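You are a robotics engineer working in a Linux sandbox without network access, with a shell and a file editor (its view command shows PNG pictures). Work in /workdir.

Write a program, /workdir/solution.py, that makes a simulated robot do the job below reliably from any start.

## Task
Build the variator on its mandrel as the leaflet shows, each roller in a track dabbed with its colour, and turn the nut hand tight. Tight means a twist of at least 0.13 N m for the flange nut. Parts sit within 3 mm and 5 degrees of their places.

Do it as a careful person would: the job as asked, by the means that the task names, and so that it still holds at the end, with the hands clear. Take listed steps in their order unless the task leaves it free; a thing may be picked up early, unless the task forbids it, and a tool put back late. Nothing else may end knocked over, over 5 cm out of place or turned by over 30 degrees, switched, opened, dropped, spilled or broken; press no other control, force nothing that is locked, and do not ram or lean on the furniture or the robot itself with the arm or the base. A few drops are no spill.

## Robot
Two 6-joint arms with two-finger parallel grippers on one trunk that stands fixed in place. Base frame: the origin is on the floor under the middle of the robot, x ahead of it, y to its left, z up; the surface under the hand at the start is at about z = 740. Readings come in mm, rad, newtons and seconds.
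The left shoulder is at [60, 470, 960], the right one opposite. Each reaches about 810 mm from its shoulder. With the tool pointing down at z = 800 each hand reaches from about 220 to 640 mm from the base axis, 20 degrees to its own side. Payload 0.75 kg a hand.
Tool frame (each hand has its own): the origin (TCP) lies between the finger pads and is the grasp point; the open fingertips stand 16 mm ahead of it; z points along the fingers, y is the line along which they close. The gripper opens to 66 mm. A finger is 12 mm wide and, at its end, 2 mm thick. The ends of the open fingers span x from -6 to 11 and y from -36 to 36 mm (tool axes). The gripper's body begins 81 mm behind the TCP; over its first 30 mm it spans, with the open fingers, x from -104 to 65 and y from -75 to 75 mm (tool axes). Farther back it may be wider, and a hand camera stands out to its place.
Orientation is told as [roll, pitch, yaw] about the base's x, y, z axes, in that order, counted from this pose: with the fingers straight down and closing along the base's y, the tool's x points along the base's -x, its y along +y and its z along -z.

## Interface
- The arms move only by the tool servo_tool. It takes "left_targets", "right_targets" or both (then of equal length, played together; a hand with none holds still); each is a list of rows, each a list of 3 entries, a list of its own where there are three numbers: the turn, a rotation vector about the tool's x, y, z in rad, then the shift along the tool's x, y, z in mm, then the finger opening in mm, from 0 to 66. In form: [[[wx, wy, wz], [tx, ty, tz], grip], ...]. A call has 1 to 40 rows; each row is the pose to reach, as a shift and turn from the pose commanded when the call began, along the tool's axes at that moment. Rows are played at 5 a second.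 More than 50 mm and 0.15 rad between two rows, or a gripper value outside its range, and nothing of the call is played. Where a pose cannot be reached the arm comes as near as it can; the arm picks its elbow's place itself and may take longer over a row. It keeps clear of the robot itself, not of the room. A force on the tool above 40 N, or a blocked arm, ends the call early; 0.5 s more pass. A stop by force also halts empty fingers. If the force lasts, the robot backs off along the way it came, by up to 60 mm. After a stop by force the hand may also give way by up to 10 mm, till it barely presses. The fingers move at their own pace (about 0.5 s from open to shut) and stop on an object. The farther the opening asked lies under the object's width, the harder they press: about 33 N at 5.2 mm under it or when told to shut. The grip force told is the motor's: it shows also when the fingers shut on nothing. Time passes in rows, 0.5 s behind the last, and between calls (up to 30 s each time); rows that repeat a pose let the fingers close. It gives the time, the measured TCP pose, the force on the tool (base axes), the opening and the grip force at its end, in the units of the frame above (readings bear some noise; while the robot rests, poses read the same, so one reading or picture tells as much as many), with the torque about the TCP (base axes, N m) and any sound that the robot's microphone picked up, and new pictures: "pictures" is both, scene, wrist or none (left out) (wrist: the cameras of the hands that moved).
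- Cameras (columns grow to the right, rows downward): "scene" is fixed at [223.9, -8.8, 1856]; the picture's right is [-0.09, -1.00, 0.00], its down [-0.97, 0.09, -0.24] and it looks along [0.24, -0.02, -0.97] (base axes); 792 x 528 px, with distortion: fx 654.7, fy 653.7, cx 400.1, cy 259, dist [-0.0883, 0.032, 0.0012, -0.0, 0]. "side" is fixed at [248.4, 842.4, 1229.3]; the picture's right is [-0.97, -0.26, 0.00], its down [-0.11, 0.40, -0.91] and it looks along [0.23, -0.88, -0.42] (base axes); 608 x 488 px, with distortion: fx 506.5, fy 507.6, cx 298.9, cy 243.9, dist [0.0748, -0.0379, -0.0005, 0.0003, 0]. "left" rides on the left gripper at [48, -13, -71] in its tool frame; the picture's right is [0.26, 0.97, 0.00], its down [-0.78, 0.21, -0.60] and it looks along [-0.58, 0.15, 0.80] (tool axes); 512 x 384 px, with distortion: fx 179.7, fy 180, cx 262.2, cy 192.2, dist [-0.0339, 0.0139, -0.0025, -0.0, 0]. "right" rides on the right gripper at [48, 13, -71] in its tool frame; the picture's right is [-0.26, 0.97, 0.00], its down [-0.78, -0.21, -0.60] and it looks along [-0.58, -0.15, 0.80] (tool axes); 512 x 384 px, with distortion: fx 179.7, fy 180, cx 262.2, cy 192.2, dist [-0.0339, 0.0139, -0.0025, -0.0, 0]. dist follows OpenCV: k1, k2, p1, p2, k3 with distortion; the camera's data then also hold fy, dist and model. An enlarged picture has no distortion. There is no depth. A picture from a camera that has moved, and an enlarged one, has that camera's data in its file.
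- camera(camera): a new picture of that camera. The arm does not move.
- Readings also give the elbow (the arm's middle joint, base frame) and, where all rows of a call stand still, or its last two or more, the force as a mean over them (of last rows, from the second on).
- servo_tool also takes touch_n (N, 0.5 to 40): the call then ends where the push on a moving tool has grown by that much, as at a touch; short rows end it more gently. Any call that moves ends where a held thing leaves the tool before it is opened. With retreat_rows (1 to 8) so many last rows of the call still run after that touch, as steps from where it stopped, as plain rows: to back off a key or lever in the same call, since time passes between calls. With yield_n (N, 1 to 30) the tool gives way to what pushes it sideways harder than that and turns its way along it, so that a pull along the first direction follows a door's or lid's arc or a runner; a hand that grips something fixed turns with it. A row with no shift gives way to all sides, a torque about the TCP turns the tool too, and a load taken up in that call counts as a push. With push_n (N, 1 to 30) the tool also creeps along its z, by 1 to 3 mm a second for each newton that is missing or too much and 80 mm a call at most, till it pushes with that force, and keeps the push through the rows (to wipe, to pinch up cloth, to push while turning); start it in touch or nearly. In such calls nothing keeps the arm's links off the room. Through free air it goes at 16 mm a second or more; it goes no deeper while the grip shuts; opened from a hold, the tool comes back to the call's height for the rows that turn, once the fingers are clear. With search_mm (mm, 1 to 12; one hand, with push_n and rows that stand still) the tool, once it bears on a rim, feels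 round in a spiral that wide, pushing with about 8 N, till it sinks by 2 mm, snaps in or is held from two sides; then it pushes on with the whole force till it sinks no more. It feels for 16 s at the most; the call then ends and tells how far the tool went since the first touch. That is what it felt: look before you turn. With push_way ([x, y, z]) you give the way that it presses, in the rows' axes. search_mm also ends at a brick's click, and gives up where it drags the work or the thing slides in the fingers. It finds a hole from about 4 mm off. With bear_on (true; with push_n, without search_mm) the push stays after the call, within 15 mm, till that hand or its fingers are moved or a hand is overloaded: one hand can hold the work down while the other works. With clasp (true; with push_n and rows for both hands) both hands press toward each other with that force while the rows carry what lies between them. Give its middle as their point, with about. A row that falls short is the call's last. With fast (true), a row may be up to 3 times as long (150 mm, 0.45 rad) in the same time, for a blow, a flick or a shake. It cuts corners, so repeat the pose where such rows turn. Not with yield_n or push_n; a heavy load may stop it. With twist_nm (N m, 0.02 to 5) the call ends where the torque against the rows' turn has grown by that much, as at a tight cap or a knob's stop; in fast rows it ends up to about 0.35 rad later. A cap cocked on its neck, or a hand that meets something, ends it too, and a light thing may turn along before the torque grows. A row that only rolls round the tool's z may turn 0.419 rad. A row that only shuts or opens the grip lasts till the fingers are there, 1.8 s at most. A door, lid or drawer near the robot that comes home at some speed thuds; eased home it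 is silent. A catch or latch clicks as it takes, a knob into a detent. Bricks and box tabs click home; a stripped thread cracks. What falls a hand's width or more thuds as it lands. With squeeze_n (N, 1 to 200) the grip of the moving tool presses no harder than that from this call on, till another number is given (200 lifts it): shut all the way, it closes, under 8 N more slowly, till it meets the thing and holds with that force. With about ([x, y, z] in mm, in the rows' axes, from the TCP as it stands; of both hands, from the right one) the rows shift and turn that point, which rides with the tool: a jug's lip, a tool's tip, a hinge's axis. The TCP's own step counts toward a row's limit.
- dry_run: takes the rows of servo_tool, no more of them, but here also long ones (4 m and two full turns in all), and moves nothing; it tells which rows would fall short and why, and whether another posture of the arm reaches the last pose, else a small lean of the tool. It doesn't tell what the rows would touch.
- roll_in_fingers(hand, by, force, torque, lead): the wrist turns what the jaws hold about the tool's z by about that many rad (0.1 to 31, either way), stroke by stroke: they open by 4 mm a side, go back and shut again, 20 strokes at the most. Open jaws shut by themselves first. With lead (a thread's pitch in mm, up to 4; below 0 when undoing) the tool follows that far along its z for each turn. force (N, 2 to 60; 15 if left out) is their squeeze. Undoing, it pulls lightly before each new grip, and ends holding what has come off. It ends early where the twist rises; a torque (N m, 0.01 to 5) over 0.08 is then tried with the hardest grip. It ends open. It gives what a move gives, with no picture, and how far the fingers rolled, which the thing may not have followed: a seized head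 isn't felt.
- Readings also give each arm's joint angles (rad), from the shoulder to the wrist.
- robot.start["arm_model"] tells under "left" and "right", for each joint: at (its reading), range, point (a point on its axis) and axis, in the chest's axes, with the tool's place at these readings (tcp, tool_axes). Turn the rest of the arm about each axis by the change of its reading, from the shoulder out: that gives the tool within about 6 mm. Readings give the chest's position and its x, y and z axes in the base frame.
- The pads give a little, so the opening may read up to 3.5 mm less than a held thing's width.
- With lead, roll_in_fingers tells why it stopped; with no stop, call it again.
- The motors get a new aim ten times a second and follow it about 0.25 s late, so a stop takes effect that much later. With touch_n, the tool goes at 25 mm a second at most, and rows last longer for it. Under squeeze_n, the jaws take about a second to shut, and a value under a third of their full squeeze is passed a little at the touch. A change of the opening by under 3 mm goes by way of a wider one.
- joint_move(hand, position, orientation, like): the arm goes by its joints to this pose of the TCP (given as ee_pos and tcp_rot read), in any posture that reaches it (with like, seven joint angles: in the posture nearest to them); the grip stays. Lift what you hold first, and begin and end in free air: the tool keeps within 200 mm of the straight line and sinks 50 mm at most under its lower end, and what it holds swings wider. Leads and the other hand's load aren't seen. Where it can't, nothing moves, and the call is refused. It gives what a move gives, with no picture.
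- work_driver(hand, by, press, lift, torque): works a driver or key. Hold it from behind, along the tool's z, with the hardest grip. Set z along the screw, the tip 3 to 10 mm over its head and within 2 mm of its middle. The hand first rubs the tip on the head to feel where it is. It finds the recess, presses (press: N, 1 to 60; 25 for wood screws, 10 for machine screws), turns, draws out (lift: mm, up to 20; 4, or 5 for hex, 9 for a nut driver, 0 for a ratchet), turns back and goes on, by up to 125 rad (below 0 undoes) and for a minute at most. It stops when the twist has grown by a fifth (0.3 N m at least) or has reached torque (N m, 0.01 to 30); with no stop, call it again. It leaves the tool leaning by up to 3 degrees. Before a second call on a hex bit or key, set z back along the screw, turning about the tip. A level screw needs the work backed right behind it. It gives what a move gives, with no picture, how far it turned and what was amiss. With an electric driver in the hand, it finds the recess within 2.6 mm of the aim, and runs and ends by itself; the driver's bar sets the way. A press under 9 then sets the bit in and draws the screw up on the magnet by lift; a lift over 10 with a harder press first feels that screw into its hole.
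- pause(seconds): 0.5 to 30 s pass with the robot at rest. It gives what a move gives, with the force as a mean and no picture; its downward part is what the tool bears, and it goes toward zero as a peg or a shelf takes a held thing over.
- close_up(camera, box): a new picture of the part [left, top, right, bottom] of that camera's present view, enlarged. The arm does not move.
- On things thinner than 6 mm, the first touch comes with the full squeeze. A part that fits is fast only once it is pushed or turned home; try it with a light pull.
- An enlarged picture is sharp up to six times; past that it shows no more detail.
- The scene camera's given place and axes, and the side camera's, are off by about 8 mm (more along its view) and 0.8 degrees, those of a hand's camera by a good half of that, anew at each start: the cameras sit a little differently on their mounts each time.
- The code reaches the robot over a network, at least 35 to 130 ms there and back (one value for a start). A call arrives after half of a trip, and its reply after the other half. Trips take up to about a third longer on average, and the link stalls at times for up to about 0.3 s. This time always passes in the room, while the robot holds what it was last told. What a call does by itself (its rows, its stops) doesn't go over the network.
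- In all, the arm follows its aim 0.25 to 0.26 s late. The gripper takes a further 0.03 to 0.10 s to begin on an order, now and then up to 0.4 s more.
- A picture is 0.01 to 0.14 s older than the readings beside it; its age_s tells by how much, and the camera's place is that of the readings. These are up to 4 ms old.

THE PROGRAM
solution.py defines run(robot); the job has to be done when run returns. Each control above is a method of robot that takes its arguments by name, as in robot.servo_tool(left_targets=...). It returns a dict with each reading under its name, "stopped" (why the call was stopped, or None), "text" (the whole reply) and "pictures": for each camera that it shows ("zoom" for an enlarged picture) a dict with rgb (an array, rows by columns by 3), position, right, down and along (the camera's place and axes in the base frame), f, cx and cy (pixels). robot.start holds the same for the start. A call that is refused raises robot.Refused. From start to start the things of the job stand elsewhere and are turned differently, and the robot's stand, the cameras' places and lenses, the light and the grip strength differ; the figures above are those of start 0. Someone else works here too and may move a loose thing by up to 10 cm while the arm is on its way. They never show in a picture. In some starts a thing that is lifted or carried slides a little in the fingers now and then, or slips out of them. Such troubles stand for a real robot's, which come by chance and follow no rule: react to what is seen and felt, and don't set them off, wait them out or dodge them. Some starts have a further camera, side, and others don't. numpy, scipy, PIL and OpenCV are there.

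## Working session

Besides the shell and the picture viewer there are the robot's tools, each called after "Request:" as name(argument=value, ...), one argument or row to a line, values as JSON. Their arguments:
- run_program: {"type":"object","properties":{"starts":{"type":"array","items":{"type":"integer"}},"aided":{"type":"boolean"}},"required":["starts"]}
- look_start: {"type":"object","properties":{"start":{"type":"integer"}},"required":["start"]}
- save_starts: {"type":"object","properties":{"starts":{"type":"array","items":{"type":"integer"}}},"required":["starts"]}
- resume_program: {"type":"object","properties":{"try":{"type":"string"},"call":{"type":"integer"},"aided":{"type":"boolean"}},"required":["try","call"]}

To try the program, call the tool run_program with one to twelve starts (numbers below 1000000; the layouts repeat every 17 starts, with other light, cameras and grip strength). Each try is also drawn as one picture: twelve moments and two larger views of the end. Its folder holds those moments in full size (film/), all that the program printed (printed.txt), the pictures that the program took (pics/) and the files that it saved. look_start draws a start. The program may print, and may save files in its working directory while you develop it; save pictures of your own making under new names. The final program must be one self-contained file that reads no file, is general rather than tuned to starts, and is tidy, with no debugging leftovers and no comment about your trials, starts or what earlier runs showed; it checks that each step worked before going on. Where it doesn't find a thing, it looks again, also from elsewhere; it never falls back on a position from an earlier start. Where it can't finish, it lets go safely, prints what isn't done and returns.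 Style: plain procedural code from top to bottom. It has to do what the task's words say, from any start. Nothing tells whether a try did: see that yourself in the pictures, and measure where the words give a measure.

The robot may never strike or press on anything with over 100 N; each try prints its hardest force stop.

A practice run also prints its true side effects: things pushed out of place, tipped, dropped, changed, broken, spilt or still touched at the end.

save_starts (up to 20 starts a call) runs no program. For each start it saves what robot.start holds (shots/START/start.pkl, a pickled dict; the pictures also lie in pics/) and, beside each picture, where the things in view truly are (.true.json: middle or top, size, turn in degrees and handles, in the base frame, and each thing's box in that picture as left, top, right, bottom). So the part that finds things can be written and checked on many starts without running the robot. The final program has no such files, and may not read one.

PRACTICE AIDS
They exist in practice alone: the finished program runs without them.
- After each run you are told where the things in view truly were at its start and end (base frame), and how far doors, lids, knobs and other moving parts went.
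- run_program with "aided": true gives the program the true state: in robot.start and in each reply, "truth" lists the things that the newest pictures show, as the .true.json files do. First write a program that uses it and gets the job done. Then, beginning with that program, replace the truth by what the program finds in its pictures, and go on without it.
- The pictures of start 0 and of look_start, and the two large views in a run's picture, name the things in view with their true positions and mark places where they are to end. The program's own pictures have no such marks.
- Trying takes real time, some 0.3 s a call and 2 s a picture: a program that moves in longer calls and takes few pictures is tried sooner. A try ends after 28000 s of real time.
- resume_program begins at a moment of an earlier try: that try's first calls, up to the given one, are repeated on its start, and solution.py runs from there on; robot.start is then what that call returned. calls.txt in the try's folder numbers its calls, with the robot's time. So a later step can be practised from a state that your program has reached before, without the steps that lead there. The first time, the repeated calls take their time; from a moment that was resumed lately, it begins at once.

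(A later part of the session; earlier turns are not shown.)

```bash
cd /workdir/dev; cat b_shape.py c_fit.py e_parts.py
```

```text
# ---------------------------------------------------------------- shapes

BLOCK_EDGES = np.array([(0, 1), (1, 2), (2, 3), (3, 0), (4, 5), (5, 6), (6, 7), (7, 4), (0, 4), (1, 5), (2, 6), (3, 7)])
BLOCK_FACES = np.array([(0, 1, 2), (4, 5, 6), (0, 1, 5), (1, 2, 6), (2, 3, 7), (3, 0, 4)])


def block(x0, x1, y0, y1, z0, z1, yaw=0.0):
    """The eight corners of a box, lower four first, turned about z."""
    return np.array([(x, y, z) for z in (z0, z1) for x, y in ((x0, y0), (x1, y0), (x1, y1), (x0, y1))], float) @ rz(yaw).T


def outline(points, closed=True):
    points = np.array(points, float)
    return [(points[k - 1], points[k]) for k in range(0 if closed else 1, len(points))]


def shape(tubes=(), blocks=(), circles=(), sides=(), lines=(), step=1.0):
    """A solid (tubes and convex blocks) with points along the edges that show in a picture.

    tubes: inner radius, outer radius, z0, z1[, x, y]; circles: radius, z[, x, y[, first and last angle]];
    sides: radius, z0, z1[, x, y] of round walls, whose outlines depend on the view; lines: pairs of points."""
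    X, D, S = [np.zeros((0, 3))], [np.zeros((0, 3))], [np.zeros((0, 4))]
    for c in circles:
        r, z, x, y, a0, a1 = tuple(c) + (0, 0, 0, 0, 0, 2 * np.pi)[len(c):]
        n = max(6, round((a1 - a0) * round(r) / step))
        a = a0 + (a1 - a0) * (np.arange(n) + 0.5) / n
        X.append(np.stack([x + r * np.cos(a), y + r * np.sin(a), z + 0 * a], 1))
        D.append(np.stack([-np.sin(a), np.cos(a), 0 * a], 1))
    for a, b in lines:
        a, b = np.array(a, float), np.array(b, float)
        n = max(1, round(round(np.linalg.norm(b - a)) / step))
        X.append(a + np.outer((np.arange(n) + 0.5) / n, b - a))
        D.append(np.tile(unit(b - a), (n, 1)))
    for s in sides:
        r, z0, z1, x, y = (tuple(s) + (0, 0))[:5]
        n = max(1, round(round(z1 - z0) / step))
        S += [[(x, y, z0 + (z1 - z0) * (k + 0.5) / n, r * sign) for k in range(n) for sign in (-1, 1)]]
    corners = np.array(blocks, float).reshape(-1, 8, 3)
    F = corners[:, BLOCK_FACES]
    normal = unit(np.cross(F[:, :, 1] - F[:, :, 0], F[:, :, 2] - F[:, :, 0]))
    normal *= np.sign(((F[:, :, 0] - corners.mean(1)[:, None]) * normal).sum(2))[..., None]
    tubes = np.array([(tuple(t) + (0, 0))[:6] for t in tubes], float).reshape(-1, 6)
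    a = np.arange(24) * np.pi / 12
    hull = np.vstack([corners.reshape(-1, 3)] + [np.stack([x + r * np.cos(a), y + r * np.sin(a), z + 0 * a], 1)
                                                 for _, r, z0, z1, x, y in tubes for z in (z0, z1)])
    middle = (hull.min(0) + hull.max(0)) / 2
    return dict(X=np.vstack(X), D=np.vstack(D), step=step, sides=np.vstack(S), tubes=tubes, normal=normal,
                offset=(normal * F[:, :, 0]).sum(2), hull=hull, middle=middle, half=hull.max(0) - middle,
                radius=np.linalg.norm(hull - middle, axis=1).max())


def distance(m, X):
    """How far points lie outside a shape (below zero inside), in the shape's frame."""
    d = np.full(len(X), 1e3)
    for r0, r1, z0, z1, x, y in m["tubes"]:
        r = np.hypot(X[:, 0] - x, X[:, 1] - y)
        a = np.maximum(r - r1, r0 - r) if r0 else r - r1
        b = np.maximum(z0 - X[:, 2], X[:, 2] - z1)
        d = np.minimum(d, np.where((a > 0) & (b > 0), np.hypot(a, b), np.maximum(a, b)))
    for normal, offset in zip(m["normal"], m["offset"]):
        d = np.minimum(d, (normal @ X.T - offset[:, None]).max(0))
    return d


def hidden(m, X, eye, shrink=0.15):
    """Which points the shape hides from the eye, both given in the shape's frame."""
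    V = unit(eye - X) + 1e-9
    far = np.linalg.norm(eye - X, axis=1)
    out = np.zeros(len(X), bool)
    a = V[:, 0] ** 2 + V[:, 1] ** 2
    for r0, r1, z0, z1, x, y in m["tubes"]:
        px, py = X[:, 0] - x, X[:, 1] - y
        mid = -(px * V[:, 0] + py * V[:, 1]) / a
        miss = (px + mid * V[:, 0]) ** 2 + (py + mid * V[:, 1]) ** 2
        outer = np.sqrt(np.maximum((r1 - shrink) ** 2 - miss, 0) / a)
        inner = np.sqrt(np.maximum((r0 + shrink) ** 2 * (r0 > 0) - miss, 0) / a)
        ta, tb = (z0 + shrink - X[:, 2]) / V[:, 2], (z1 - shrink - X[:, 2]) / V[:, 2]
        t0 = np.maximum(np.maximum(np.minimum(ta, tb), mid - outer), 0)
        t1 = np.minimum(np.minimum(np.maximum(ta, tb), mid + outer), far)
        out |= (t1 > t0) & ((t0 < mid - inner) | (t1 > mid + inner))
    if len(m["normal"]):
        rate = m["normal"] @ V.T
        t = (m["offset"][..., None] - shrink - m["normal"] @ X.T) / rate
        t0 = np.where(rate < 0, t, 0).max(1).clip(0)
        out |= (np.minimum(np.where(rate > 0, t, 1e9).min(1), far) > t0).any(0)
    return out


def edge_points(m, eye):
    """All edge points of a shape with their directions, the outlines of its round walls included."""
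    s = m["sides"]
    v = eye[:2] - s[:, :2]
    a = np.arctan2(v[:, 1], v[:, 0]) + np.sign(s[:, 3]) * np.arccos(np.minimum(np.abs(s[:, 3]) / np.hypot(*v.T), 1))
    walls = s[:, :3] + np.abs(s[:, 3:]) * np.stack([np.cos(a), np.sin(a), 0 * a], 1)
    return np.vstack([m["X"], walls]), np.vstack([m["D"], np.tile(UP, (len(s), 1))])


# ---------------------------------------------------------------- fitting shapes to pictures

WAYS = rz(np.arange(8) * np.pi / 8)[:, :2, 0].T


def make_view(picture, T):
    soft = cv2.GaussianBlur(picture["rgb"].astype(np.float32), (0, 0), 0.9)
    grain = np.median(np.linalg.norm(soft[::4, 2::4] - soft[::4, :-2:4], axis=2)) * 0.45 + 0.15
    return dict(rgb=(soft * 64).astype(np.uint16), grain=grain, T=T, f=picture["f"], fingers=[],
                c=np.array([picture["cx"], picture["cy"]]), size=np.array(soft.shape[1::-1]))


def project(v, X):
    Y = apply(inv(v["T"]), X)
    return v["c"] + v["f"] * Y[..., :2] / np.maximum(Y[..., 2:], 1.0), Y[..., 2]


def ray(v, u):
    u = np.asarray(u, float)
    return unit(np.concatenate([(u - v["c"]) / v["f"], np.ones(u.shape[:-1] + (1,))], -1)) @ v["T"][:3, :3].T


def on_level(v, u, z):
    d = ray(v, u)
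    return v["T"][:3, 3] + d * (z - v["T"][2, 3]) / np.minimum(d[..., 2:], -1e-3)


def in_sight(v, X, others):
    """Which points lie in the picture and are hidden neither by the fingers nor by the other shapes."""
    u, depth = project(v, X)
    ok = (depth > 10) & (u > 3).all(1) & (u < v["size"] - 4).all(1)
    eye = v["T"][:3, 3]
    for m, T, shrink in v["fingers"] + [(m, T, 0.15) for m, T in others]:
        to_shape = inv(T)
        d, e = X[ok] - eye, apply(T, m["middle"]) - eye
        along = np.clip(d @ e / (d * d).sum(1), 0, 1)
        k = np.flatnonzero(ok)[np.linalg.norm(d * along[:, None] - e, axis=1) < m["radius"] - shrink]
        if len(k):
            ok[k] = ~hidden(m, apply(to_shape, X[k]), apply(to_shape, eye), shrink)
    return ok


def seen_edges(v, m, T, others=()):
    """The edge points of a shape that a view shows, fewer of them where an edge is foreshortened."""
    eye = apply(inv(T), v["T"][:3, 3])
    X, D = edge_points(m, eye)
    length = np.sqrt(np.maximum(1 - (unit(X - eye) * D).sum(1) ** 2, 0))
    ok = np.diff(np.floor(np.cumsum(np.minimum(1.15 * length, 1))), prepend=0) > 0
    ok[ok] = in_sight(v, apply(T, X[ok]), [(m, T)] + list(others))
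    if "explained" in v:
        ok[ok] = v["explained"][tuple(project(v, apply(T, X[ok]))[0].round().astype(int).T[::-1])] == 0
    return X[ok], D[ok]


def without_edges_of(v, solids):
    """The view, with the edges of known things ruled out as evidence for another."""
    explained = np.zeros(v["size"][::-1], np.uint8)
    for n, (m, T) in enumerate(solids):
        X, D = seen_edges(v, m, T, solids[:n] + solids[n + 1:])
        ends = project(v, apply(T, np.stack([X - 0.6 * m["step"] * D, X + 0.6 * m["step"] * D], 1)))[0]
        if len(X):
            cv2.polylines(explained, list(ends.round().astype(np.int32)), False, 1, int(1 + v["f"] / np.linalg.norm(apply(T, X[0]) - v["T"][:3, 3])))
    return dict(v, explained=explained)


def edge_lines(v, X, D):
    """Where edge points fall in the picture, and the normals of their edges there."""
    u, depth = project(v, X)
    t = unit(project(v, X + 0.1 * D)[0] - u)
    return u, np.stack([-t[:, 1], t[:, 0]], 1), depth


def sample(v, u):
    u = u.astype(np.float32)
    return cv2.remap(v["rgb"], u[..., 0], u[..., 1], cv2.INTER_LINEAR, borderMode=cv2.BORDER_REPLICATE) / np.float32(64)


def match_edges(v, u, n, sigma):
    """For each edge point, the likeliest edge of the picture along its normal: its offset and its weight."""
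    reach = int(2.5 * sigma + 3)
    s = np.arange(-reach, reach + 1.0)
    at, side = u[:, None] + s[:, None] * n[:, None], n[:, None, ::-1] * [1, -1]
    left, right = sample(v, at + side), sample(v, at - side)
    across = left + right + sample(v, at)
    g = np.sqrt(((across[:, 2:] - across[:, :-2]) ** 2).sum(2)) / 6
    astray = np.sqrt(((left - right)[:, 1:-1] ** 2).sum(2)) / 2
    s = s[1:-1]
    a, b, c = g[:, :-2], g[:, 1:-1], g[:, 2:]
    peak = (b >= a) & (b > c) & (astray[:, 1:-1] < 0.6 * b)
    offset = s[1:-1] + np.clip(0.5 * (a - c) / np.minimum(a - 2 * b + c, -1e-6), -0.5, 0.5)
    weight = peak * b * b / (b * b + (5 * v["grain"]) ** 2) * np.exp(-0.5 * (offset / sigma) ** 2)
    k = np.arange(len(u)), weight.argmax(1)
    return offset[k], weight[k]


def edge_jacobian(v, X, u, n, depth, pivot):
    """How the edges move along their normals when the shape shifts or turns about the pivot."""
    w = (u - v["c"]) / v["f"]
    g = np.column_stack([n, -(n * w).sum(1)]) * (v["f"] / depth)[:, None] @ v["T"][:3, :3].T
    return np.hstack([g, np.cross(X - pivot, g)])


def nudge(T, d, pivot):
    R = turn(d[3:])
    return pose(pivot + d[:3] + R @ (T[:3, 3] - pivot), R @ T[:3, :3])


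def spread(xy, z, tilt, yaw):
    """The weights of a belief about a pose, from its spreads in mm and degrees."""
    return np.diag(1 / np.r_[xy, xy, z, np.radians([tilt, tilt, yaw])] ** 2)


def fit(views, m, T, belief, others=(), sigmas=(4, 2.5, 1.6, 1.1, 1.0), expected=None):
    """Moves a shape till its edges lie on those of the pictures.

    Gives the pose, the share of its edges that were found (less if these all run one way), how many were in sight,
    and the weights of the result."""
    expected = T if expected is None else expected
    score, count, H = 0.0, 0, np.zeros((6, 6))
    for k, sigma in enumerate(sigmas):
        if k % 2 == 0:
            seen = [seen_edges(v, m, T, others) for v in views]
        count = sum(len(X) for X, _ in seen)
        if count < 8:
            return T, 0.0, count, H
        for _ in range(2):
            pivot = apply(T, m["middle"])
            H, b, score = np.zeros((6, 6)), np.zeros(6), 0.0
            for v, (X, D) in zip(views, seen):
                if len(X):
                    X = apply(T, X)
                    u, n, depth = edge_lines(v, X, D @ T[:3, :3].T)
                    offset, weight = match_edges(v, u, n, sigma)
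                    J = edge_jacobian(v, X, u, n, depth, pivot)
                    ways = (n @ WAYS) ** 2
                    score += (weight.sum() + len(X) * ((weight @ ways + 2 * weight.mean()) / (ways.sum(0) + 2)).min()) / count / 2
                    weight = weight * min(1, 60 / len(X)) / (0.25 * sigma ** 2 + (0.06 * v["f"] / depth) ** 2)
                    H += J.T * weight @ J
                    b += J.T * weight @ offset
            back = np.r_[apply(expected, m["middle"]) - pivot, cv2.Rodrigues(expected[:3, :3] @ T[:3, :3].T)[0][:, 0]]
            T = nudge(T, np.linalg.solve(H + belief, b + belief @ back), pivot)
    return T, score, count, H


def edge_maps(v, shrink):
    """How strongly the picture, made smaller, shows an edge near each pixel, for each of eight directions."""
    if ("maps", shrink) not in v:
        small = cv2.resize(v["rgb"], None, fx=1 / shrink, fy=1 / shrink, interpolation=cv2.INTER_AREA) / np.float32(64)
        gx, gy = cv2.Sobel(small, -1, 1, 0, scale=0.125), cv2.Sobel(small, -1, 0, 1, scale=0.125)
        xx, yy, xy = (gx * gx).sum(2), (gy * gy).sum(2), (gx * gy).sum(2)
        power = xx + yy + 1e-6
        floor = (5 * v["grain"] * np.sqrt(shrink)) ** 2
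        strength = power / (power + floor + 0.35 * cv2.dilate(power, np.ones((5, 5))))
        maps = []
        for a in np.arange(8) * np.pi / 4:
            agree = np.maximum(((xx - yy) * np.float32(np.cos(a)) + 2 * xy * np.float32(np.sin(a))) / power, 0)
            near = cv2.GaussianBlur(strength * agree ** 2, (0, 0), 0.7)
            maps.append(near - 0.6 * cv2.blur(near, (9, 9)))
        v["maps", shrink] = np.array(maps)
    return v["maps", shrink]


def search(v, m, guesses, reach, others=(), shrink=2, most=120):
    """Slides each guessed pose up to reach mm across the picture; gives (score, pose), best first."""
    found = []
    maps = edge_maps(v, shrink)
    for T in guesses:
        X, D = seen_edges(v, m, T, others)
        if len(X) < 8:
            continue
        k = np.linspace(0, len(X) - 1, min(most, len(X))).astype(int)
        u, n, depth = edge_lines(v, apply(T, X[k]), D[k] @ T[:3, :3].T)
        r = int(min(reach * v["f"] / np.median(depth) / shrink, 90)) + 1
        if ("padded", shrink, r) not in v:
            v["padded", shrink, r] = np.pad(maps, ((0, 0), (r + 1, r + 1), (r + 1, r + 1)))
        padded = v["padded", shrink, r]
        total = np.zeros((2 * r + 1, 2 * r + 1), np.float32)
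        way = np.round(np.arctan2(n[:, 1], n[:, 0]) * 8 / np.pi).astype(int) % 8
        for w, (x, y) in zip(way, np.round((u + 0.5) / shrink - 0.5).astype(int) + 1):
            total += padded[w, y:y + 2 * r + 1, x:x + 2 * r + 1]
        y, x = np.unravel_index(total.argmax(), total.shape)
        middle = apply(T, m["middle"])
        to = project(v, middle)[0] + np.array([x - r, y - r]) * shrink
        found.append((total[y, x] / len(k), shifted(T, slide(v, middle, to))))
    return sorted(found, key=lambda f: -f[0])


def slide(v, X, u):
    """The shift that brings a point to a pixel: level where the view is steep enough, else across the view."""
    d, eye = ray(v, u), v["T"][:3, 3]
    return (on_level(v, u, X[2]) if d[2] < -0.35 else eye + d * np.linalg.norm(X - eye)) - X


# ---------------------------------------------------------------- the parts, in mm, each standing on its origin

THIRD = 2 * np.pi / 3
TRACKS = np.pi / 6 + np.arange(6) * np.pi / 3
DAB = np.array([45.96, 0.0, 25.15])


def mandrel_shape():
    base = block(-75, 75, -65, 65, 2.9, 14.9)
    cone = [(0, r, 49, 62.9 - 0.214 * r) for r in (15, 22, 30, 40, 50)]
    return shape(tubes=[(0, 59.16, 47.86, 50.29), (0, 48, 26, 48), (0, 7, 52, 123.9), (0, 5.6, 122, 136.6)] + cone, blocks=[base],
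                 lines=base[BLOCK_EDGES], circles=[(59.16, 50.29), (59.16, 47.86), (7, 60.7), (4.8, 137.5)],
                 sides=[(7, 62, 122), (5.87, 126, 136)], step=2)


def pulley_shape():
    blocks = [block(42.6, 52.9, -1.9, 1.9, 15, 45.3, k * THIRD) for k in range(3)]
    lines = [e for b in blocks for e in b[BLOCK_EDGES[[4, 5, 6, 7, 8, 11]]]]
    a = np.arange(12) * np.pi / 6
    dab = DAB + 4.68 * np.stack([0.736 * np.cos(a), np.sin(a), 0.677 * np.cos(a)], 1)
    for yaw in TRACKS:
        walls = [block(18.2, 49, 7.7 * s, 9.9 * s, 8, 22.2, yaw) for s in (-1, 1)]
        stop = block(16.2, 20.4, -7.5, 7.5, 8, 22.2, yaw)
        ramp = block(34.2, 51.9, -7.5, 7.5, 8, 14.0, yaw)
        ramp[[5, 6], 2] = 30.3
        blocks += walls + [stop, ramp]
        lines += outline(dab @ rz(yaw).T) + list(stop[BLOCK_EDGES[[5]]]) + list(ramp[BLOCK_EDGES[[4, 5, 6]]])
        lines += [e for b in walls for e in b[BLOCK_EDGES[[4, 6]]]]
    return shape(tubes=[(52.1, 55.4, 12, 36.26), (40, 59, 11, 13.7), (12.35, 16.45, 0, 33.3), (16, 40, 6, 13.7)], blocks=blocks, lines=lines,
                 circles=[(52.1, 36.26), (55.4, 36.26), (59, 11), (59, 13.7), (55.4, 13.7), (12.35, 33.3), (16.45, 33.3)],
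                 sides=[(55.4, 14, 36), (16.45, 22, 33)], step=2)


def plate_shape():
    gap = np.arcsin(6.66 / 50)
    a = np.linspace(gap, THIRD - gap, 7)
    outer = 50 * np.stack([np.cos(a), np.sin(a)], 1)
    inner = np.vstack([[36, 6.66], 0.72 * outer[1:-1], rz(THIRD)[:2, :2] @ [36, -6.66]])
    blocks, lines, circles = [], [], [(14.92, 18), (14.92, 10.24), (8.08, 18)]
    for k in range(3):
        R = rz(k * THIRD).T
        blocks += [np.array([(*u, z) for z in (0, 2.5) for u in (inner[i], outer[i], outer[i + 1], inner[i + 1])]) @ R for i in range(6)]
        for z in (0.1, 2.5):
            lines += outline(np.array([(49.55, 6.66, z), (38.87, 6.66, z), (38.87, -6.66, z), (49.55, -6.66, z)]) @ R, False)
            circles.append((50, z, 0, 0, k * THIRD + gap, (k + 1) * THIRD - gap))
    return shape(tubes=[(7.3, 14.92, 10, 18), (28, 38.87, 0, 2.5), (20, 29, 2, 5), (14, 22, 4, 7.5), (12, 17, 7, 9.5)],
                 blocks=blocks, lines=lines, circles=circles, sides=[(14.92, 10.5, 17.5)], step=1.5)


def ring_shape(bore, radius, height):
    return shape(tubes=[(bore, radius, 0, height)], circles=[(r, z) for r in (bore, radius) for z in (0, height)], step=1.2)


def boss_shape():
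    return shape(tubes=[(7.35, 12, 0.9, 45.1), (8.2, 11.2, 0, 46)], sides=[(12, 1, 45)], step=1.2,
                 circles=[(r, 23 + s * z) for s in (-1, 1) for r, z in ((12.04, 22.1), (7.35, 22.1), (11.2, 23), (8.2, 23))])


def gear_shape():
    tooth = np.array([(19.05, -1.9), (21, -0.9), (21, 0.9), (19.05, 1.9)])
    lines = [e for k in range(22) for e in outline(np.insert(tooth, 2, 6.45, 1) @ rz(k * np.pi / 11).T, False)]
    return shape(tubes=[(7.4, 20, 0.5, 6.4), (8.2, 18.6, 0, 7)], lines=lines, circles=[(7.4, 6.2), (8.2, 7), (7.4, 0.8)], step=1.5)


def nut_shape():
    corners = [9.815 * rz(np.pi / 6 + k * np.pi / 3)[:, 0] for k in range(6)]
    low, high = np.add(corners, 2.6 * UP), np.add(corners, 12.3 * UP)
    return shape(tubes=[(6.4, 11.5, 0, 2), (6.4, 7.8, 12, 12.9)], blocks=[block(6.4, 8.5, -4.9, 4.9, 2, 12.3, k * np.pi / 3) for k in range(6)],
                 circles=[(11.5, 0), (11.5, 2), (6.4, 12.9), (6.4, 0)], lines=outline(high) + list(zip(low, high)))


def roller_shape():
    return shape(tubes=[(3.41, 9, -6.3, 6.3), (3.41, 8.3, -7, 7)], sides=[(9, -6, 6)],
                 circles=[(r, s * z) for s in (-1, 1) for r, z in ((8.75, 6.75), (6.42, 7), (3.41, 7))])


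def slider_shape():
    blocks, lines = [], []
    for back, half, z0, z1 in ((-4.43, 6, 0, 7.45), (-6.4, 9, 7.45, 15)):
        rim = np.array([(back, -half), (6.5, -half), (6.5, -2.65), (-2.1, -2.65), (-2.1, 2.65), (6.5, 2.65), (6.5, half), (back, half)])
        low, high = np.insert(rim, 2, z0, 1), np.insert(rim, 2, z1, 1)
        lines += list(zip(low, high)) + (outline(high) + outline(low[[5, 6, 7, 0, 1, 2]], False) if z0 else outline(low))
        blocks += [block(back, -2.1, -half, half, z0, z1), block(back, 6.5, 2.65, half, z0, z1), block(back, 6.5, -half, -2.65, z0, z1)]
    return shape(blocks=blocks, lines=lines)


def finger_corners(width, length):
    return [np.array([(x, side * (width / 2 + y), 15.19 - s) for s in (0, length) for x, y in (
        (-1.26 - 0.369 * s, 0.105 * s - 0.09), (8.74 + 0.192 * s, 0.105 * s - 0.09),
        (8.74 + 0.192 * s, 1.65 + 0.456 * s), (-1.26 - 0.369 * s, 1.65 + 0.456 * s))]) for side in (-1, 1)]


def fingers_shape(width):
    lines = [e for b in finger_corners(width, 38) for e in b[BLOCK_EDGES[[0, 1, 2, 3, 8, 9, 10]]]]
    return shape(blocks=finger_corners(width, 85), lines=lines, step=1.5)


def board_shape(pegs):
    top = block(-140, 140, -110, 110, 0, 9)
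    return shape(tubes=[(0, r, 9, z, x, y) for x, y, r, z in pegs], blocks=[top], lines=top[BLOCK_EDGES[4:8]], step=4)


def leaflet_shape():
    solid = block(0, 190, -209, 209, 0, 290)
    solid[[4, 7], 0] = 150
    return shape(blocks=[solid], step=3, lines=outline([(14, -210, 22), (0, -210, 2), (0, 210, 2), (14, 210, 22)], False))


def robot_shape():
    return shape(blocks=[block(-150, 195, -650, 650, 780, 845)], tubes=[(0, 90, 840, 1010, 60, y) for y in (-470, 470)])
```

```bash
cd /workdir/dev; cat e_world.py h_plan.py
```

```text
# ---------------------------------------------------------------- how each kind of part lies, is held and is seated

def grips(width, point, inset, tilts, axes=np.eye(3), corner=True, cost=0.0):
    """Grips that close along the y of the axes, on a point that lies inset mm from the edges of the fingertips."""
    out = []
    for tilt in np.radians(tilts):
        pad = np.array([3.74 + corner * (5 - inset) * np.clip(tilt / 0.26, -1, 1), 0, 15.19 - inset])
        R = axes @ tool_axes(0, tilt)
        out.append(dict(G=pose(point - R @ pad, R), width=width, pad=pad, cost=cost))
    return out


def kind(name, m, seat, mouth, holds, rests=((np.eye(3), [0]),), spins=24, flips=False, tips=(), leans=0):
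    """seat, mouth: its heights on the mandrel when home and where it starts to enter; rests: the turns on which it can lie,
    each with the yaws that look different; tips: how far off level it may be let go; leans: how far off level it may lie."""
    same = pose(R=rz(np.arange(spins) * 2 * np.pi / spins))
    if flips:
        same = np.concatenate([same, same @ pose(2 * m["middle"], np.diag([1, -1, -1]))])
    return dict(name=name, shape=m, seat=seat, mouth=mouth, grips=[dict(g, G=S @ g["G"]) for g in holds for S in same],
                rests=rests, same=same, tips=np.radians(tips), leans=np.radians(leans))


def hub_grips(width, height, inset):
    return [g for yaw in np.radians(np.arange(0, 120, 15)) for g in grips(width, [0, 0, height], inset, TILTS, rz(yaw))]


def thin_grips(radius, height):
    return grips(2 * radius, [0, 0, height / 2], 3, TILTS) + grips(2 * radius, [0, 0, height - 0.4], 1.1, TILTS, cost=3)


TILTS = (-30, -15, 0, 15, 23, 30, 37, 44, 51, 58)
LEVEL, QUARTER = np.eye(3), np.pi / 2
ALONG_Y = np.array([[-1.0, 0, 0], [0, 0, 1], [0, 1, 0]])
SHIM = kind("copper shim", ring_shape(7.95, 16.5, 2), 60.7, 137.5, thin_grips(16.5, 2))
BOSS = kind("boss", boss_shape(), 62.7, 137.5, grips(24, [0, 0, 32], 4.5, TILTS + (-60, -52, -45, 90)),
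            [(LEVEL, [0]), (ALONG_Y, range(0, 180, 10))], flips=True, tips=[8])
RING = kind("red ring", ring_shape(12.63, 16.5, 3.5), 62.7, 108.7, thin_grips(16.5, 3.5))
PULLEY = kind("sliding pulley face", pulley_shape(), 66.2, 108.7, hub_grips(32.9, 28.8, 3.5), [(LEVEL, range(0, 120, 8))], spins=3, leans=15)
ROLLER = kind("roller", roller_shape(), 89.2, 96.5,
              grips(14, [0, 0, 0], 1, [0], ALONG_Y, False) + grips(18, [0, 0, 0], 3, (-45, 45), cost=3),
              [(ALONG_Y, range(0, 180, 15)), (LEVEL, [0])], flips=True)
PLATE = kind("ramp plate", plate_shape(), 98.7, 127.3, hub_grips(29.84, 15.2, 3), [(LEVEL, range(0, 120, 8))], spins=3, leans=8)
SLIDER = kind("nylon slider", slider_shape(), 93.75, 111.5,
              [g for yaw, width, cost in ((0, 18, 0), (2, 18, 0), (1, 12.9, 1), (3, 12.9, 1))
               for height, tilts in ((11.4, range(-150, 151, 15)), (8.7, range(120, 241, 15)))
               for g in grips(width, [0, 0, height], 3, tilts, rz(yaw * QUARTER), False, cost)],
              [(R, range(0, 360, 15)) for R in (LEVEL, ry(np.pi), ry(QUARTER), ry(-QUARTER), ALONG_Y, ALONG_Y @ rz(np.pi))], spins=1, tips=[12])
GEAR = kind("starter gear", gear_shape(), 116.7, 137.5, grips(41.7, [0, 0, 4.8], 3, TILTS), [(LEVEL, (0, 4, 8, 12))], spins=22)
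WASHER = kind("washer", ring_shape(6.8, 12.5, 2.5), 123.7, 137.5, thin_grips(12.5, 2.5))
NUT = kind("flange nut", nut_shape(), 126.2, 137.5,
           grips(17, [0, 0, 8.3], 3.5, TILTS + (-135, -45, 135, 180), rz(QUARTER))
           + grips(19.4, [0, 0, 8.3], 3.5, (-105, -90, -75, -60, 60, 75, 90, 105), corner=False, cost=2),
           [(LEVEL, range(0, 60, 10)), (ry(np.radians(107)), range(0, 360, 15)), (ry(np.pi), range(0, 60, 10))], spins=6, tips=[20, 35])
KINDS = [SHIM, BOSS, RING, PULLEY, ROLLER, PLATE, SLIDER, GEAR, WASHER, NUT]
RIM_GRIPS = [g for a in np.radians(np.arange(0, 360, 15)) for side in (-QUARTER, QUARTER)
             for g in grips(3.3, rz(a) @ [53.75, 0, 33.6], 2.5, TILTS, rz(a + side))]

# Where the boards keep their parts, in the boards' frames.
STANDS = dict(left=[(SHIM, pose([-100, 70, 17])), (RING, pose([-100, -70, 17.2]))],
              right=[(GEAR, pose([45.2, -68, 15])), (WASHER, pose([106, -68, 16.5]))]
              + [(ROLLER, pose([x, y, 18], ALONG_Y)) for x in (-104.6, -59.6) for y in (70.1, 22.1, -25.9)])
# The boards' pegs and pockets: x, y, radius and the height of the top.
PEGS = dict(left=[(-100, 70, 11, 17), (-100, -70, 14, 17), (-100, 0, 5.7, 21), (-30, 75.5, 5, 15), (30, -25, 11, 23)],
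            right=[(45.2, -68, 12, 15), (106, -68, 9, 16), (42, 42, 6, 29), (-105, -76, 14, 14), (-60, -76, 14, 14), (-15, -76, 14, 14)]
            + [(x, y, 11, 12) for x in (-104.6, -59.6) for y in (70.1, 22.1, -25.9)])

# A thing whose place is not known has no pose T.
MANDREL = dict(shape=mandrel_shape(), T=None)
LEAFLET = dict(shape=leaflet_shape(), T=None)
BOARDS = {h: dict(shape=board_shape(PEGS[h]), T=None) for h in HANDS}
PARTS = [dict(kind=k, shape=k["shape"], T=None, colour=None, seated=False, views=[])
         for k, count in zip(KINDS, (1, 1, 1, 1, 6, 1, 3, 1, 1, 1)) for _ in range(count)]
THINGS = [dict(shape=robot_shape(), T=np.eye(4)), MANDREL, LEAFLET, *BOARDS.values(), *PARTS]


def is_any(thing, *things):
    return any(thing is t for t in things)


def parts_of(k):
    return [p for p in PARTS if p["kind"] is k]


def middle_of(thing):
    return apply(thing["T"], thing["shape"]["middle"])


def others(*but):
    """The shapes and poses of all known things but these."""
    return [(t["shape"], t["T"]) for t in THINGS if t["T"] is not None and not is_any(t, *but)]


def gaps(X, solids, most=25.0, floor=True):
    """How far each point lies from the solids and the table, up to most."""
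    d = np.minimum(X[:, 2] - TABLE, most) if floor else np.full(len(X), float(most))
    for m, T in solids:
        Y = (X - T[:3, 3]) @ T[:3, :3]
        near = np.flatnonzero((np.abs(Y - m["middle"]) < m["half"] + most).all(1))
        if len(near):
            d[near] = np.minimum(d[near], distance(m, Y[near]))
    return d


def ground(X):
    """The height of the table or board under each point."""
    z = np.full(len(X), TABLE)
    for board in BOARDS.values():
        if board["T"] is not None:
            z[(np.abs(apply(inv(board["T"]), X)[:, :2]) < [140, 110]).all(1)] = TABLE + 9
    return z


def resting(m, R, X):
    """The pose of a shape, turned by R, that lies on the ground with its middle over X."""
    points = (m["hull"] - m["middle"]) @ R.T + [X[0], X[1], 0]
    return pose([X[0], X[1], (ground(points) - points[:, 2]).max()] - R @ m["middle"], R)


# ---------------------------------------------------------------- choosing grips, and stops on the way

LEG = 10.0
EYE = np.array([48.0, 0.0, -71.0])
COLUMN = np.array([0, 3, 7, 12, 18, 26, 36, 48, 62, 78, 95])


def column(T, rise):
    return shifted(T, np.append(COLUMN[COLUMN < rise], rise)[:, None] * UP)


def rate_grips(states, holds, floors, rise):
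    """The cost for each hand, pose of a part and grip; infinite out of reach or where the hand would meet the floor."""
    T = states[:, None] @ np.array([g["G"] for g in holds])
    corners = np.array([[(x, y, z) for x, z, half in ((-1.3, 15.2, 2), (8.7, 15.2, 2), (62, -66, 0), (-99, -97, 0), (0, -77, 76))
                         for y in (-half - g["width"] / 2 * (z > 0), half + g["width"] / 2 * (z > 0))] for g in holds])
    ok = (T[..., 2, 2] < -0.45) & (np.einsum("snj,nkj->snk", T[..., 2, :3], corners).min(2) + T[..., 2, 3] > floors[:, None])
    cost = np.full((2,) + ok.shape, np.inf)
    for i, h in enumerate(HANDS):
        cost[i][ok] = np.maximum(strain(h, T[ok]), strain(h, shifted(T[ok], rise * UP)))
    return cost


def room_to_take(part, lying, T, grip):
    """What it costs to take a part that lies so at the tool pose T, and how wide the fingers can open for it."""
    around = others(part)
    if clearance(T, hand_points(grip["width"]), around) > 0:
        for margin, cost in ((6, 0), (4, 0.5), (2.2, 1.5)):
            points, poses = hand_points(grip["width"] + 2 * margin), column(T, 40)
            if clearance(poses, points, around + [(part["shape"], lying)]) > 0:
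                loose = [(p["shape"], p["T"]) for p in PARTS if p is not part and p["T"] is not None and not p["seated"]]
                return cost + 2 * (clearance(poses, points, loose, floor=False) < 2), grip["width"] + 2 * margin
    return np.inf, None


def room_to_leave(part, T, grip, rise):
    """What it costs to let go of a part at the tool pose T, how far above it that has to be, and how wide the fingers can open."""
    around = others(part)
    for margin, cost in ((4, 0), (1.7, 0.6)):
        points = np.vstack([hand_points(grip["width"]), hand_points(grip["width"] + 2 * margin)[:-len(BODY)]])
        lift = next((z for z in range(6) if clearance(shifted(T, z * UP), points, around) > 0), None)
        if lift is not None and clearance(column(shifted(T, lift * UP), rise), points, around) > 0:
            blind = hidden(MANDREL["shape"], apply(inv(MANDREL["T"]) @ T, grip["pad"][None]), apply(inv(MANDREL["T"]) @ T, EYE), -5)[0]
            return cost + 0.3 * lift + 3 * (blind and is_any(part["kind"], ROLLER, SLIDER)), dict(lift=lift, release=grip["width"] + 2 * margin)
    return np.inf, {}


def free_spots(part):
    """Places spread over the table where a part can be put down between two grips."""
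    x, y = (a.ravel() for a in np.meshgrid(np.arange(290, 620, 15.0), np.arange(-390, 440, 15.0)))
    X, size = np.stack([x, y, 0 * x], 1), part["shape"]["radius"]
    X[:, 2] = ground(X)
    u = project(MAP, X)[0].round().astype(int)
    room = np.minimum(gaps(X + 4 * UP, others(part, *BOARDS.values()), 90, floor=False), W["table"][u[:, 1], u[:, 0]] - 8)
    for h, board in BOARDS.items():
        Y = apply(inv(board["T"]), X)[:, :2]
        edge = np.abs((np.abs(Y) - [140, 110]).max(1))
        room = np.minimum(room, np.min([edge + 10] + [np.hypot(*(Y - (x, y)).T) - r + 8 for x, y, r, _ in PEGS[h]], 0))
    spots = []
    for anchor in ((360, 0), (460, 0), (400, 170), (400, -170), (430, 330), (430, -330)):
        merit = np.minimum(room - size, 55) - 0.3 * np.hypot(x - anchor[0], y - anchor[1]) - 8 * (X[:, 2] > TABLE)
        k = np.where(room > size + 12, merit, -np.inf).argmax()
        if room[k] > size + 12 and all(np.linalg.norm(X[k] - s) > 45 for s in spots):
            spots.append(X[k])
    return spots


def stops_for(part):
    """The poses in which a part may lie on the way, those in which it may be let go, and which of the first each of the second leads to."""
    k, m = part["kind"], part["shape"]
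    lying, let_go, leads, costs = [], [], [], []
    yaws = pose(R=rz(np.radians(np.arange(0, 360, 30 if len(k["rests"]) > 1 else 120))))
    for X in free_spots(part):
        for n, (R, _) in enumerate(k["rests"]):
            tips = [turn(a * axis) for a in k["tips"] * (n == 0) if a for axis in np.vstack([np.eye(3)[:2], -np.eye(3)[:2]])]
            poses = [pose(X) @ yaws @ pose(-X) @ resting(m, tip @ R, X) for tip in [LEVEL] + tips]
            leads += [len(yaws) * len(lying) + np.arange(len(yaws))] * len(poses)
            costs += [np.full(len(yaws), 2 * (n > 0) + 5 * np.linalg.norm(rotvec(tip))) for tip in [LEVEL] + tips]
            lying.append(poses[0])
            let_go += poses
    return [np.concatenate(a) if a else None for a in (lying, let_go, leads, costs)]


def rise_over(k):
    """How far above its seat a part hovers before it is lowered."""
    return 22 + k["mouth"] - k["seat"] if is_any(k, ROLLER, SLIDER) else 156 - k["seat"]


def skewed(part, angle):
    return nudge(part["T"], np.r_[0, 0, 0, angle * UP], middle_of(part))


def plan(part, goals, held=None):
    """The best way to bring a part to one of the goals; gives its first leg, with the cost of the whole.

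    held: the hand and the grip, if the part is in one already."""
    best = dict(cost=np.inf)
    for with_stops in (False, True):
        for skew in (0, 0.3, -0.3) if is_any(part["kind"], NUT, SLIDER) and not held else (0,):
            if best["cost"] > (1 + with_stops) * LEG + 8 * (skew != 0):
                leg = cheapest_way(part, goals, held, with_stops, skew)
                best = min(best, dict(leg, cost=leg["cost"] + 4 * (skew != 0), skew=skew), key=lambda b: b["cost"])
    return best


def cheapest_way(part, goals, held, with_stops, skew):
    """skew: how far the first grip is turned off the part's faces, which the closing fingers then set straight."""
    k = part["kind"]
    holds = k["grips"] + ([held[1]] if held else [])
    goals = (np.array(goals)[:, None] @ k["same"]).reshape(-1, 4, 4)
    starts, ends, leads, costs = skewed(part, skew)[None], goals, np.zeros(0, int), np.zeros(0)
    take = rate_grips(starts, holds, np.array([TABLE]), 40)
    leave = rate_grips(goals, holds, np.full(len(goals), TABLE), rise_over(k))
    if with_stops:
        lying, let_go, leads, costs = stops_for(part)
        if lying is None:
            return dict(cost=np.inf)
        take = np.concatenate([take, rate_grips(lying, holds, ground(lying[:, :3, 3]), 40)], 1)
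        leave = np.concatenate([leave, rate_grips(let_go, holds, ground(let_go[:, :3, 3]) - 3, 40)], 1)
        starts, ends = np.concatenate([starts, lying]), np.concatenate([goals, let_go])
    take += LEG + np.array([g["cost"] for g in holds])
    if held:
        take[:, 0], take[:, :, -1] = np.inf, np.inf
        take[HANDS.index(held[0]), 0, -1] = LEG
    G, checked = np.array([g["G"] for g in holds]), {}
    for _ in range(600):
        worth = np.r_[np.zeros(len(goals)), np.full(len(leads), np.inf)]
        for _ in range(4 if with_stops else 1):
            onward = (leave + worth[:, None]).min(1)
            value = (take + onward[:, None]).min((0, 2))
            used, worth = worth, np.r_[worth[:len(goals)], value[1 + leads] + costs]
        if not np.isfinite(value[0]):
            break
        legs, s, changed = [], 0, False
        while not changed and len(legs) < 5:
            i, g = np.unravel_index((take[:, s] + onward).argmin(), onward.shape)
            e = (leave[i, :, g] + used).argmin()
            if ("take", s, g) not in checked:
                cost, checked["take", s, g] = (0, None) if held and s == 0 else room_to_take(part, starts[s] if s else part["T"], starts[s] @ G[g], holds[g])
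                take[:, s, g] += cost
                changed |= cost > 0
            if ("leave", e, g) not in checked:
                T = ends[e] @ G[g]
                cost, how = room_to_leave(part, T, holds[g], rise_over(k) if e < len(goals) else 40)
                alike = [(e, g)] if e >= len(goals) else np.argwhere(np.abs((goals[:, None, :3] @ G[:, :, 2:]) - T[:3, 2:]).max((2, 3)) < 0.01)
                for e2, g2 in alike:
                    if ("leave", e2, g2) not in checked and holds[g2]["width"] == holds[g]["width"] and abs((ends[e2] @ G[g2])[:3, 1] @ T[:3, 1]) > 0.999:
                        checked["leave", e2, g2] = how
                        leave[:, e2, g2] += cost
                changed |= cost > 0
            legs.append(dict(checked["leave", e, g], hand=HANDS[i], grip=holds[g], opening=checked["take", s, g], to=ends[e], home=e < len(goals)))
            if e < len(goals):
                break
            s = 1 + leads[e - len(goals)]
        if not changed:
            return dict(legs[0], cost=value[0], legs=legs)
    return dict(cost=np.inf)


def goals_for(part):
    """Where on the mandrel a part may go now."""
    k, M = part["kind"], MANDREL["T"]
    if not is_any(k, ROLLER, PLATE, SLIDER):
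        return [M @ pose([0, 0, k["seat"]], rz(a)) for a in np.radians(np.arange(0, 120, 15) if k is PULLEY else [0])]
    face = parts_of(PULLEY)[0]
    axis = pose(np.append(face["T"][:2, 3], M[2, 3]), rz(yaw_of(face["T"])))
    if k is PLATE:
        return [pose(M[:3, 3] + k["seat"] * UP, axis[:3, :3])]
    if k is ROLLER:
        places = [axis @ pose(R=rz(a)) @ pose([31.2, 0, k["seat"]], ALONG_Y) for a, dab in zip(TRACKS, face["dabs"]) if dab == part["colour"]]
    else:
        places = [axis @ pose(R=rz(n * THIRD)) @ pose([44, 0, k["seat"]]) for n in range(3)]
    return [T for T in places if all(np.linalg.norm(T[:3, 3] - p["T"][:3, 3]) > 15 for p in parts_of(k) if p["seated"])]


def yaw_of(T):
    return np.arctan2(T[1, 0], T[0, 0])


def about_shaft(angle):
    return pose(MANDREL["T"][:3, 3]) @ pose(R=rz(angle)) @ pose(-MANDREL["T"][:3, 3])


def turning_parts():
    return [p for p in PARTS if p["seated"] and is_any(p["kind"], PULLEY, ROLLER, PLATE, SLIDER)]


def spin_model(angle):
    for p in turning_parts():
        p["T"] = about_shaft(angle) @ p["T"]


def next_move(k):
    """The best thing to do for the parts of a kind that are not yet seated: a leg for one of them, or a turn of the pulley first."""
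    waiting = sorted((p for p in parts_of(k) if not p["seated"] and p["T"] is not None), key=lambda p: -np.linalg.norm(p["T"][:2, 3] - MANDREL["T"][:2, 3]))
    if k is ROLLER:
        waiting = list({p["colour"]: p for p in waiting}.values())
    options = [dict(plan(p, goals_for(p)), part=p) for p in waiting if goals_for(p)]
    best = min(options, key=lambda o: o["cost"], default=dict(cost=np.inf))
    if is_any(k, ROLLER, SLIDER) and best["cost"] > 2 * LEG:
        centre = MANDREL["T"][:3, 3]
        for h in HANDS:
            facing = np.arctan2(*(SHOULDER[h] - centre)[1::-1])
            angle, _ = min(((wrap(facing - np.arctan2(*(T[:3, 3] - centre)[1::-1])), n) for n, p in enumerate(waiting) for T in goals_for(p)), key=lambda a: abs(a[0]))
            if abs(angle) > 0.1 and np.linalg.norm((SHOULDER[h] - centre)[:2]) < 740:
                spin_model(angle)
                cost = min(plan(p, goals_for(p))["cost"] for p in waiting if goals_for(p)) + 0.6 * LEG
                spin_model(-angle)
                if cost < best["cost"]:
                    best = dict(cost=cost, turn=angle)
    return best


def plan_stroke(part, holds, angle, hands=HANDS):
    """A grip with which a hand can turn a part on the shaft by as much of the angle as possible."""
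    angles = np.linspace(0, angle, int(abs(angle) / 0.085) + 2)
    arcs = (about_shaft(angles) @ part["T"])[:, None] @ np.array([g["G"] for g in holds])
    options = []
    for h in hands:
        cost = np.maximum(strain(h, arcs), strain(h, shifted(arcs, 35 * UP)))
        count = np.isfinite(np.cumsum(cost, 0)).sum(0)
        options += [(cost[:n, g].mean() - 12 * abs(angles[n - 1]) + 2 * is_parked(h), h, g, n) for g, n in enumerate(count) if n > 1]
    still = others(part, *turning_parts()) if part["kind"] is not NUT else others(part)
    for _, h, g, n in sorted(options)[:300]:
        cost, opening = room_to_take(part, part["T"], arcs[0, g], holds[g])
        if cost < np.inf and clearance(arcs[:n, g], hand_points(opening), still) > 0:
            return dict(hand=h, grip=holds[g], opening=opening, angle=angles[n - 1])
    raise Setback("no way to turn the " + part["kind"]["name"])
```

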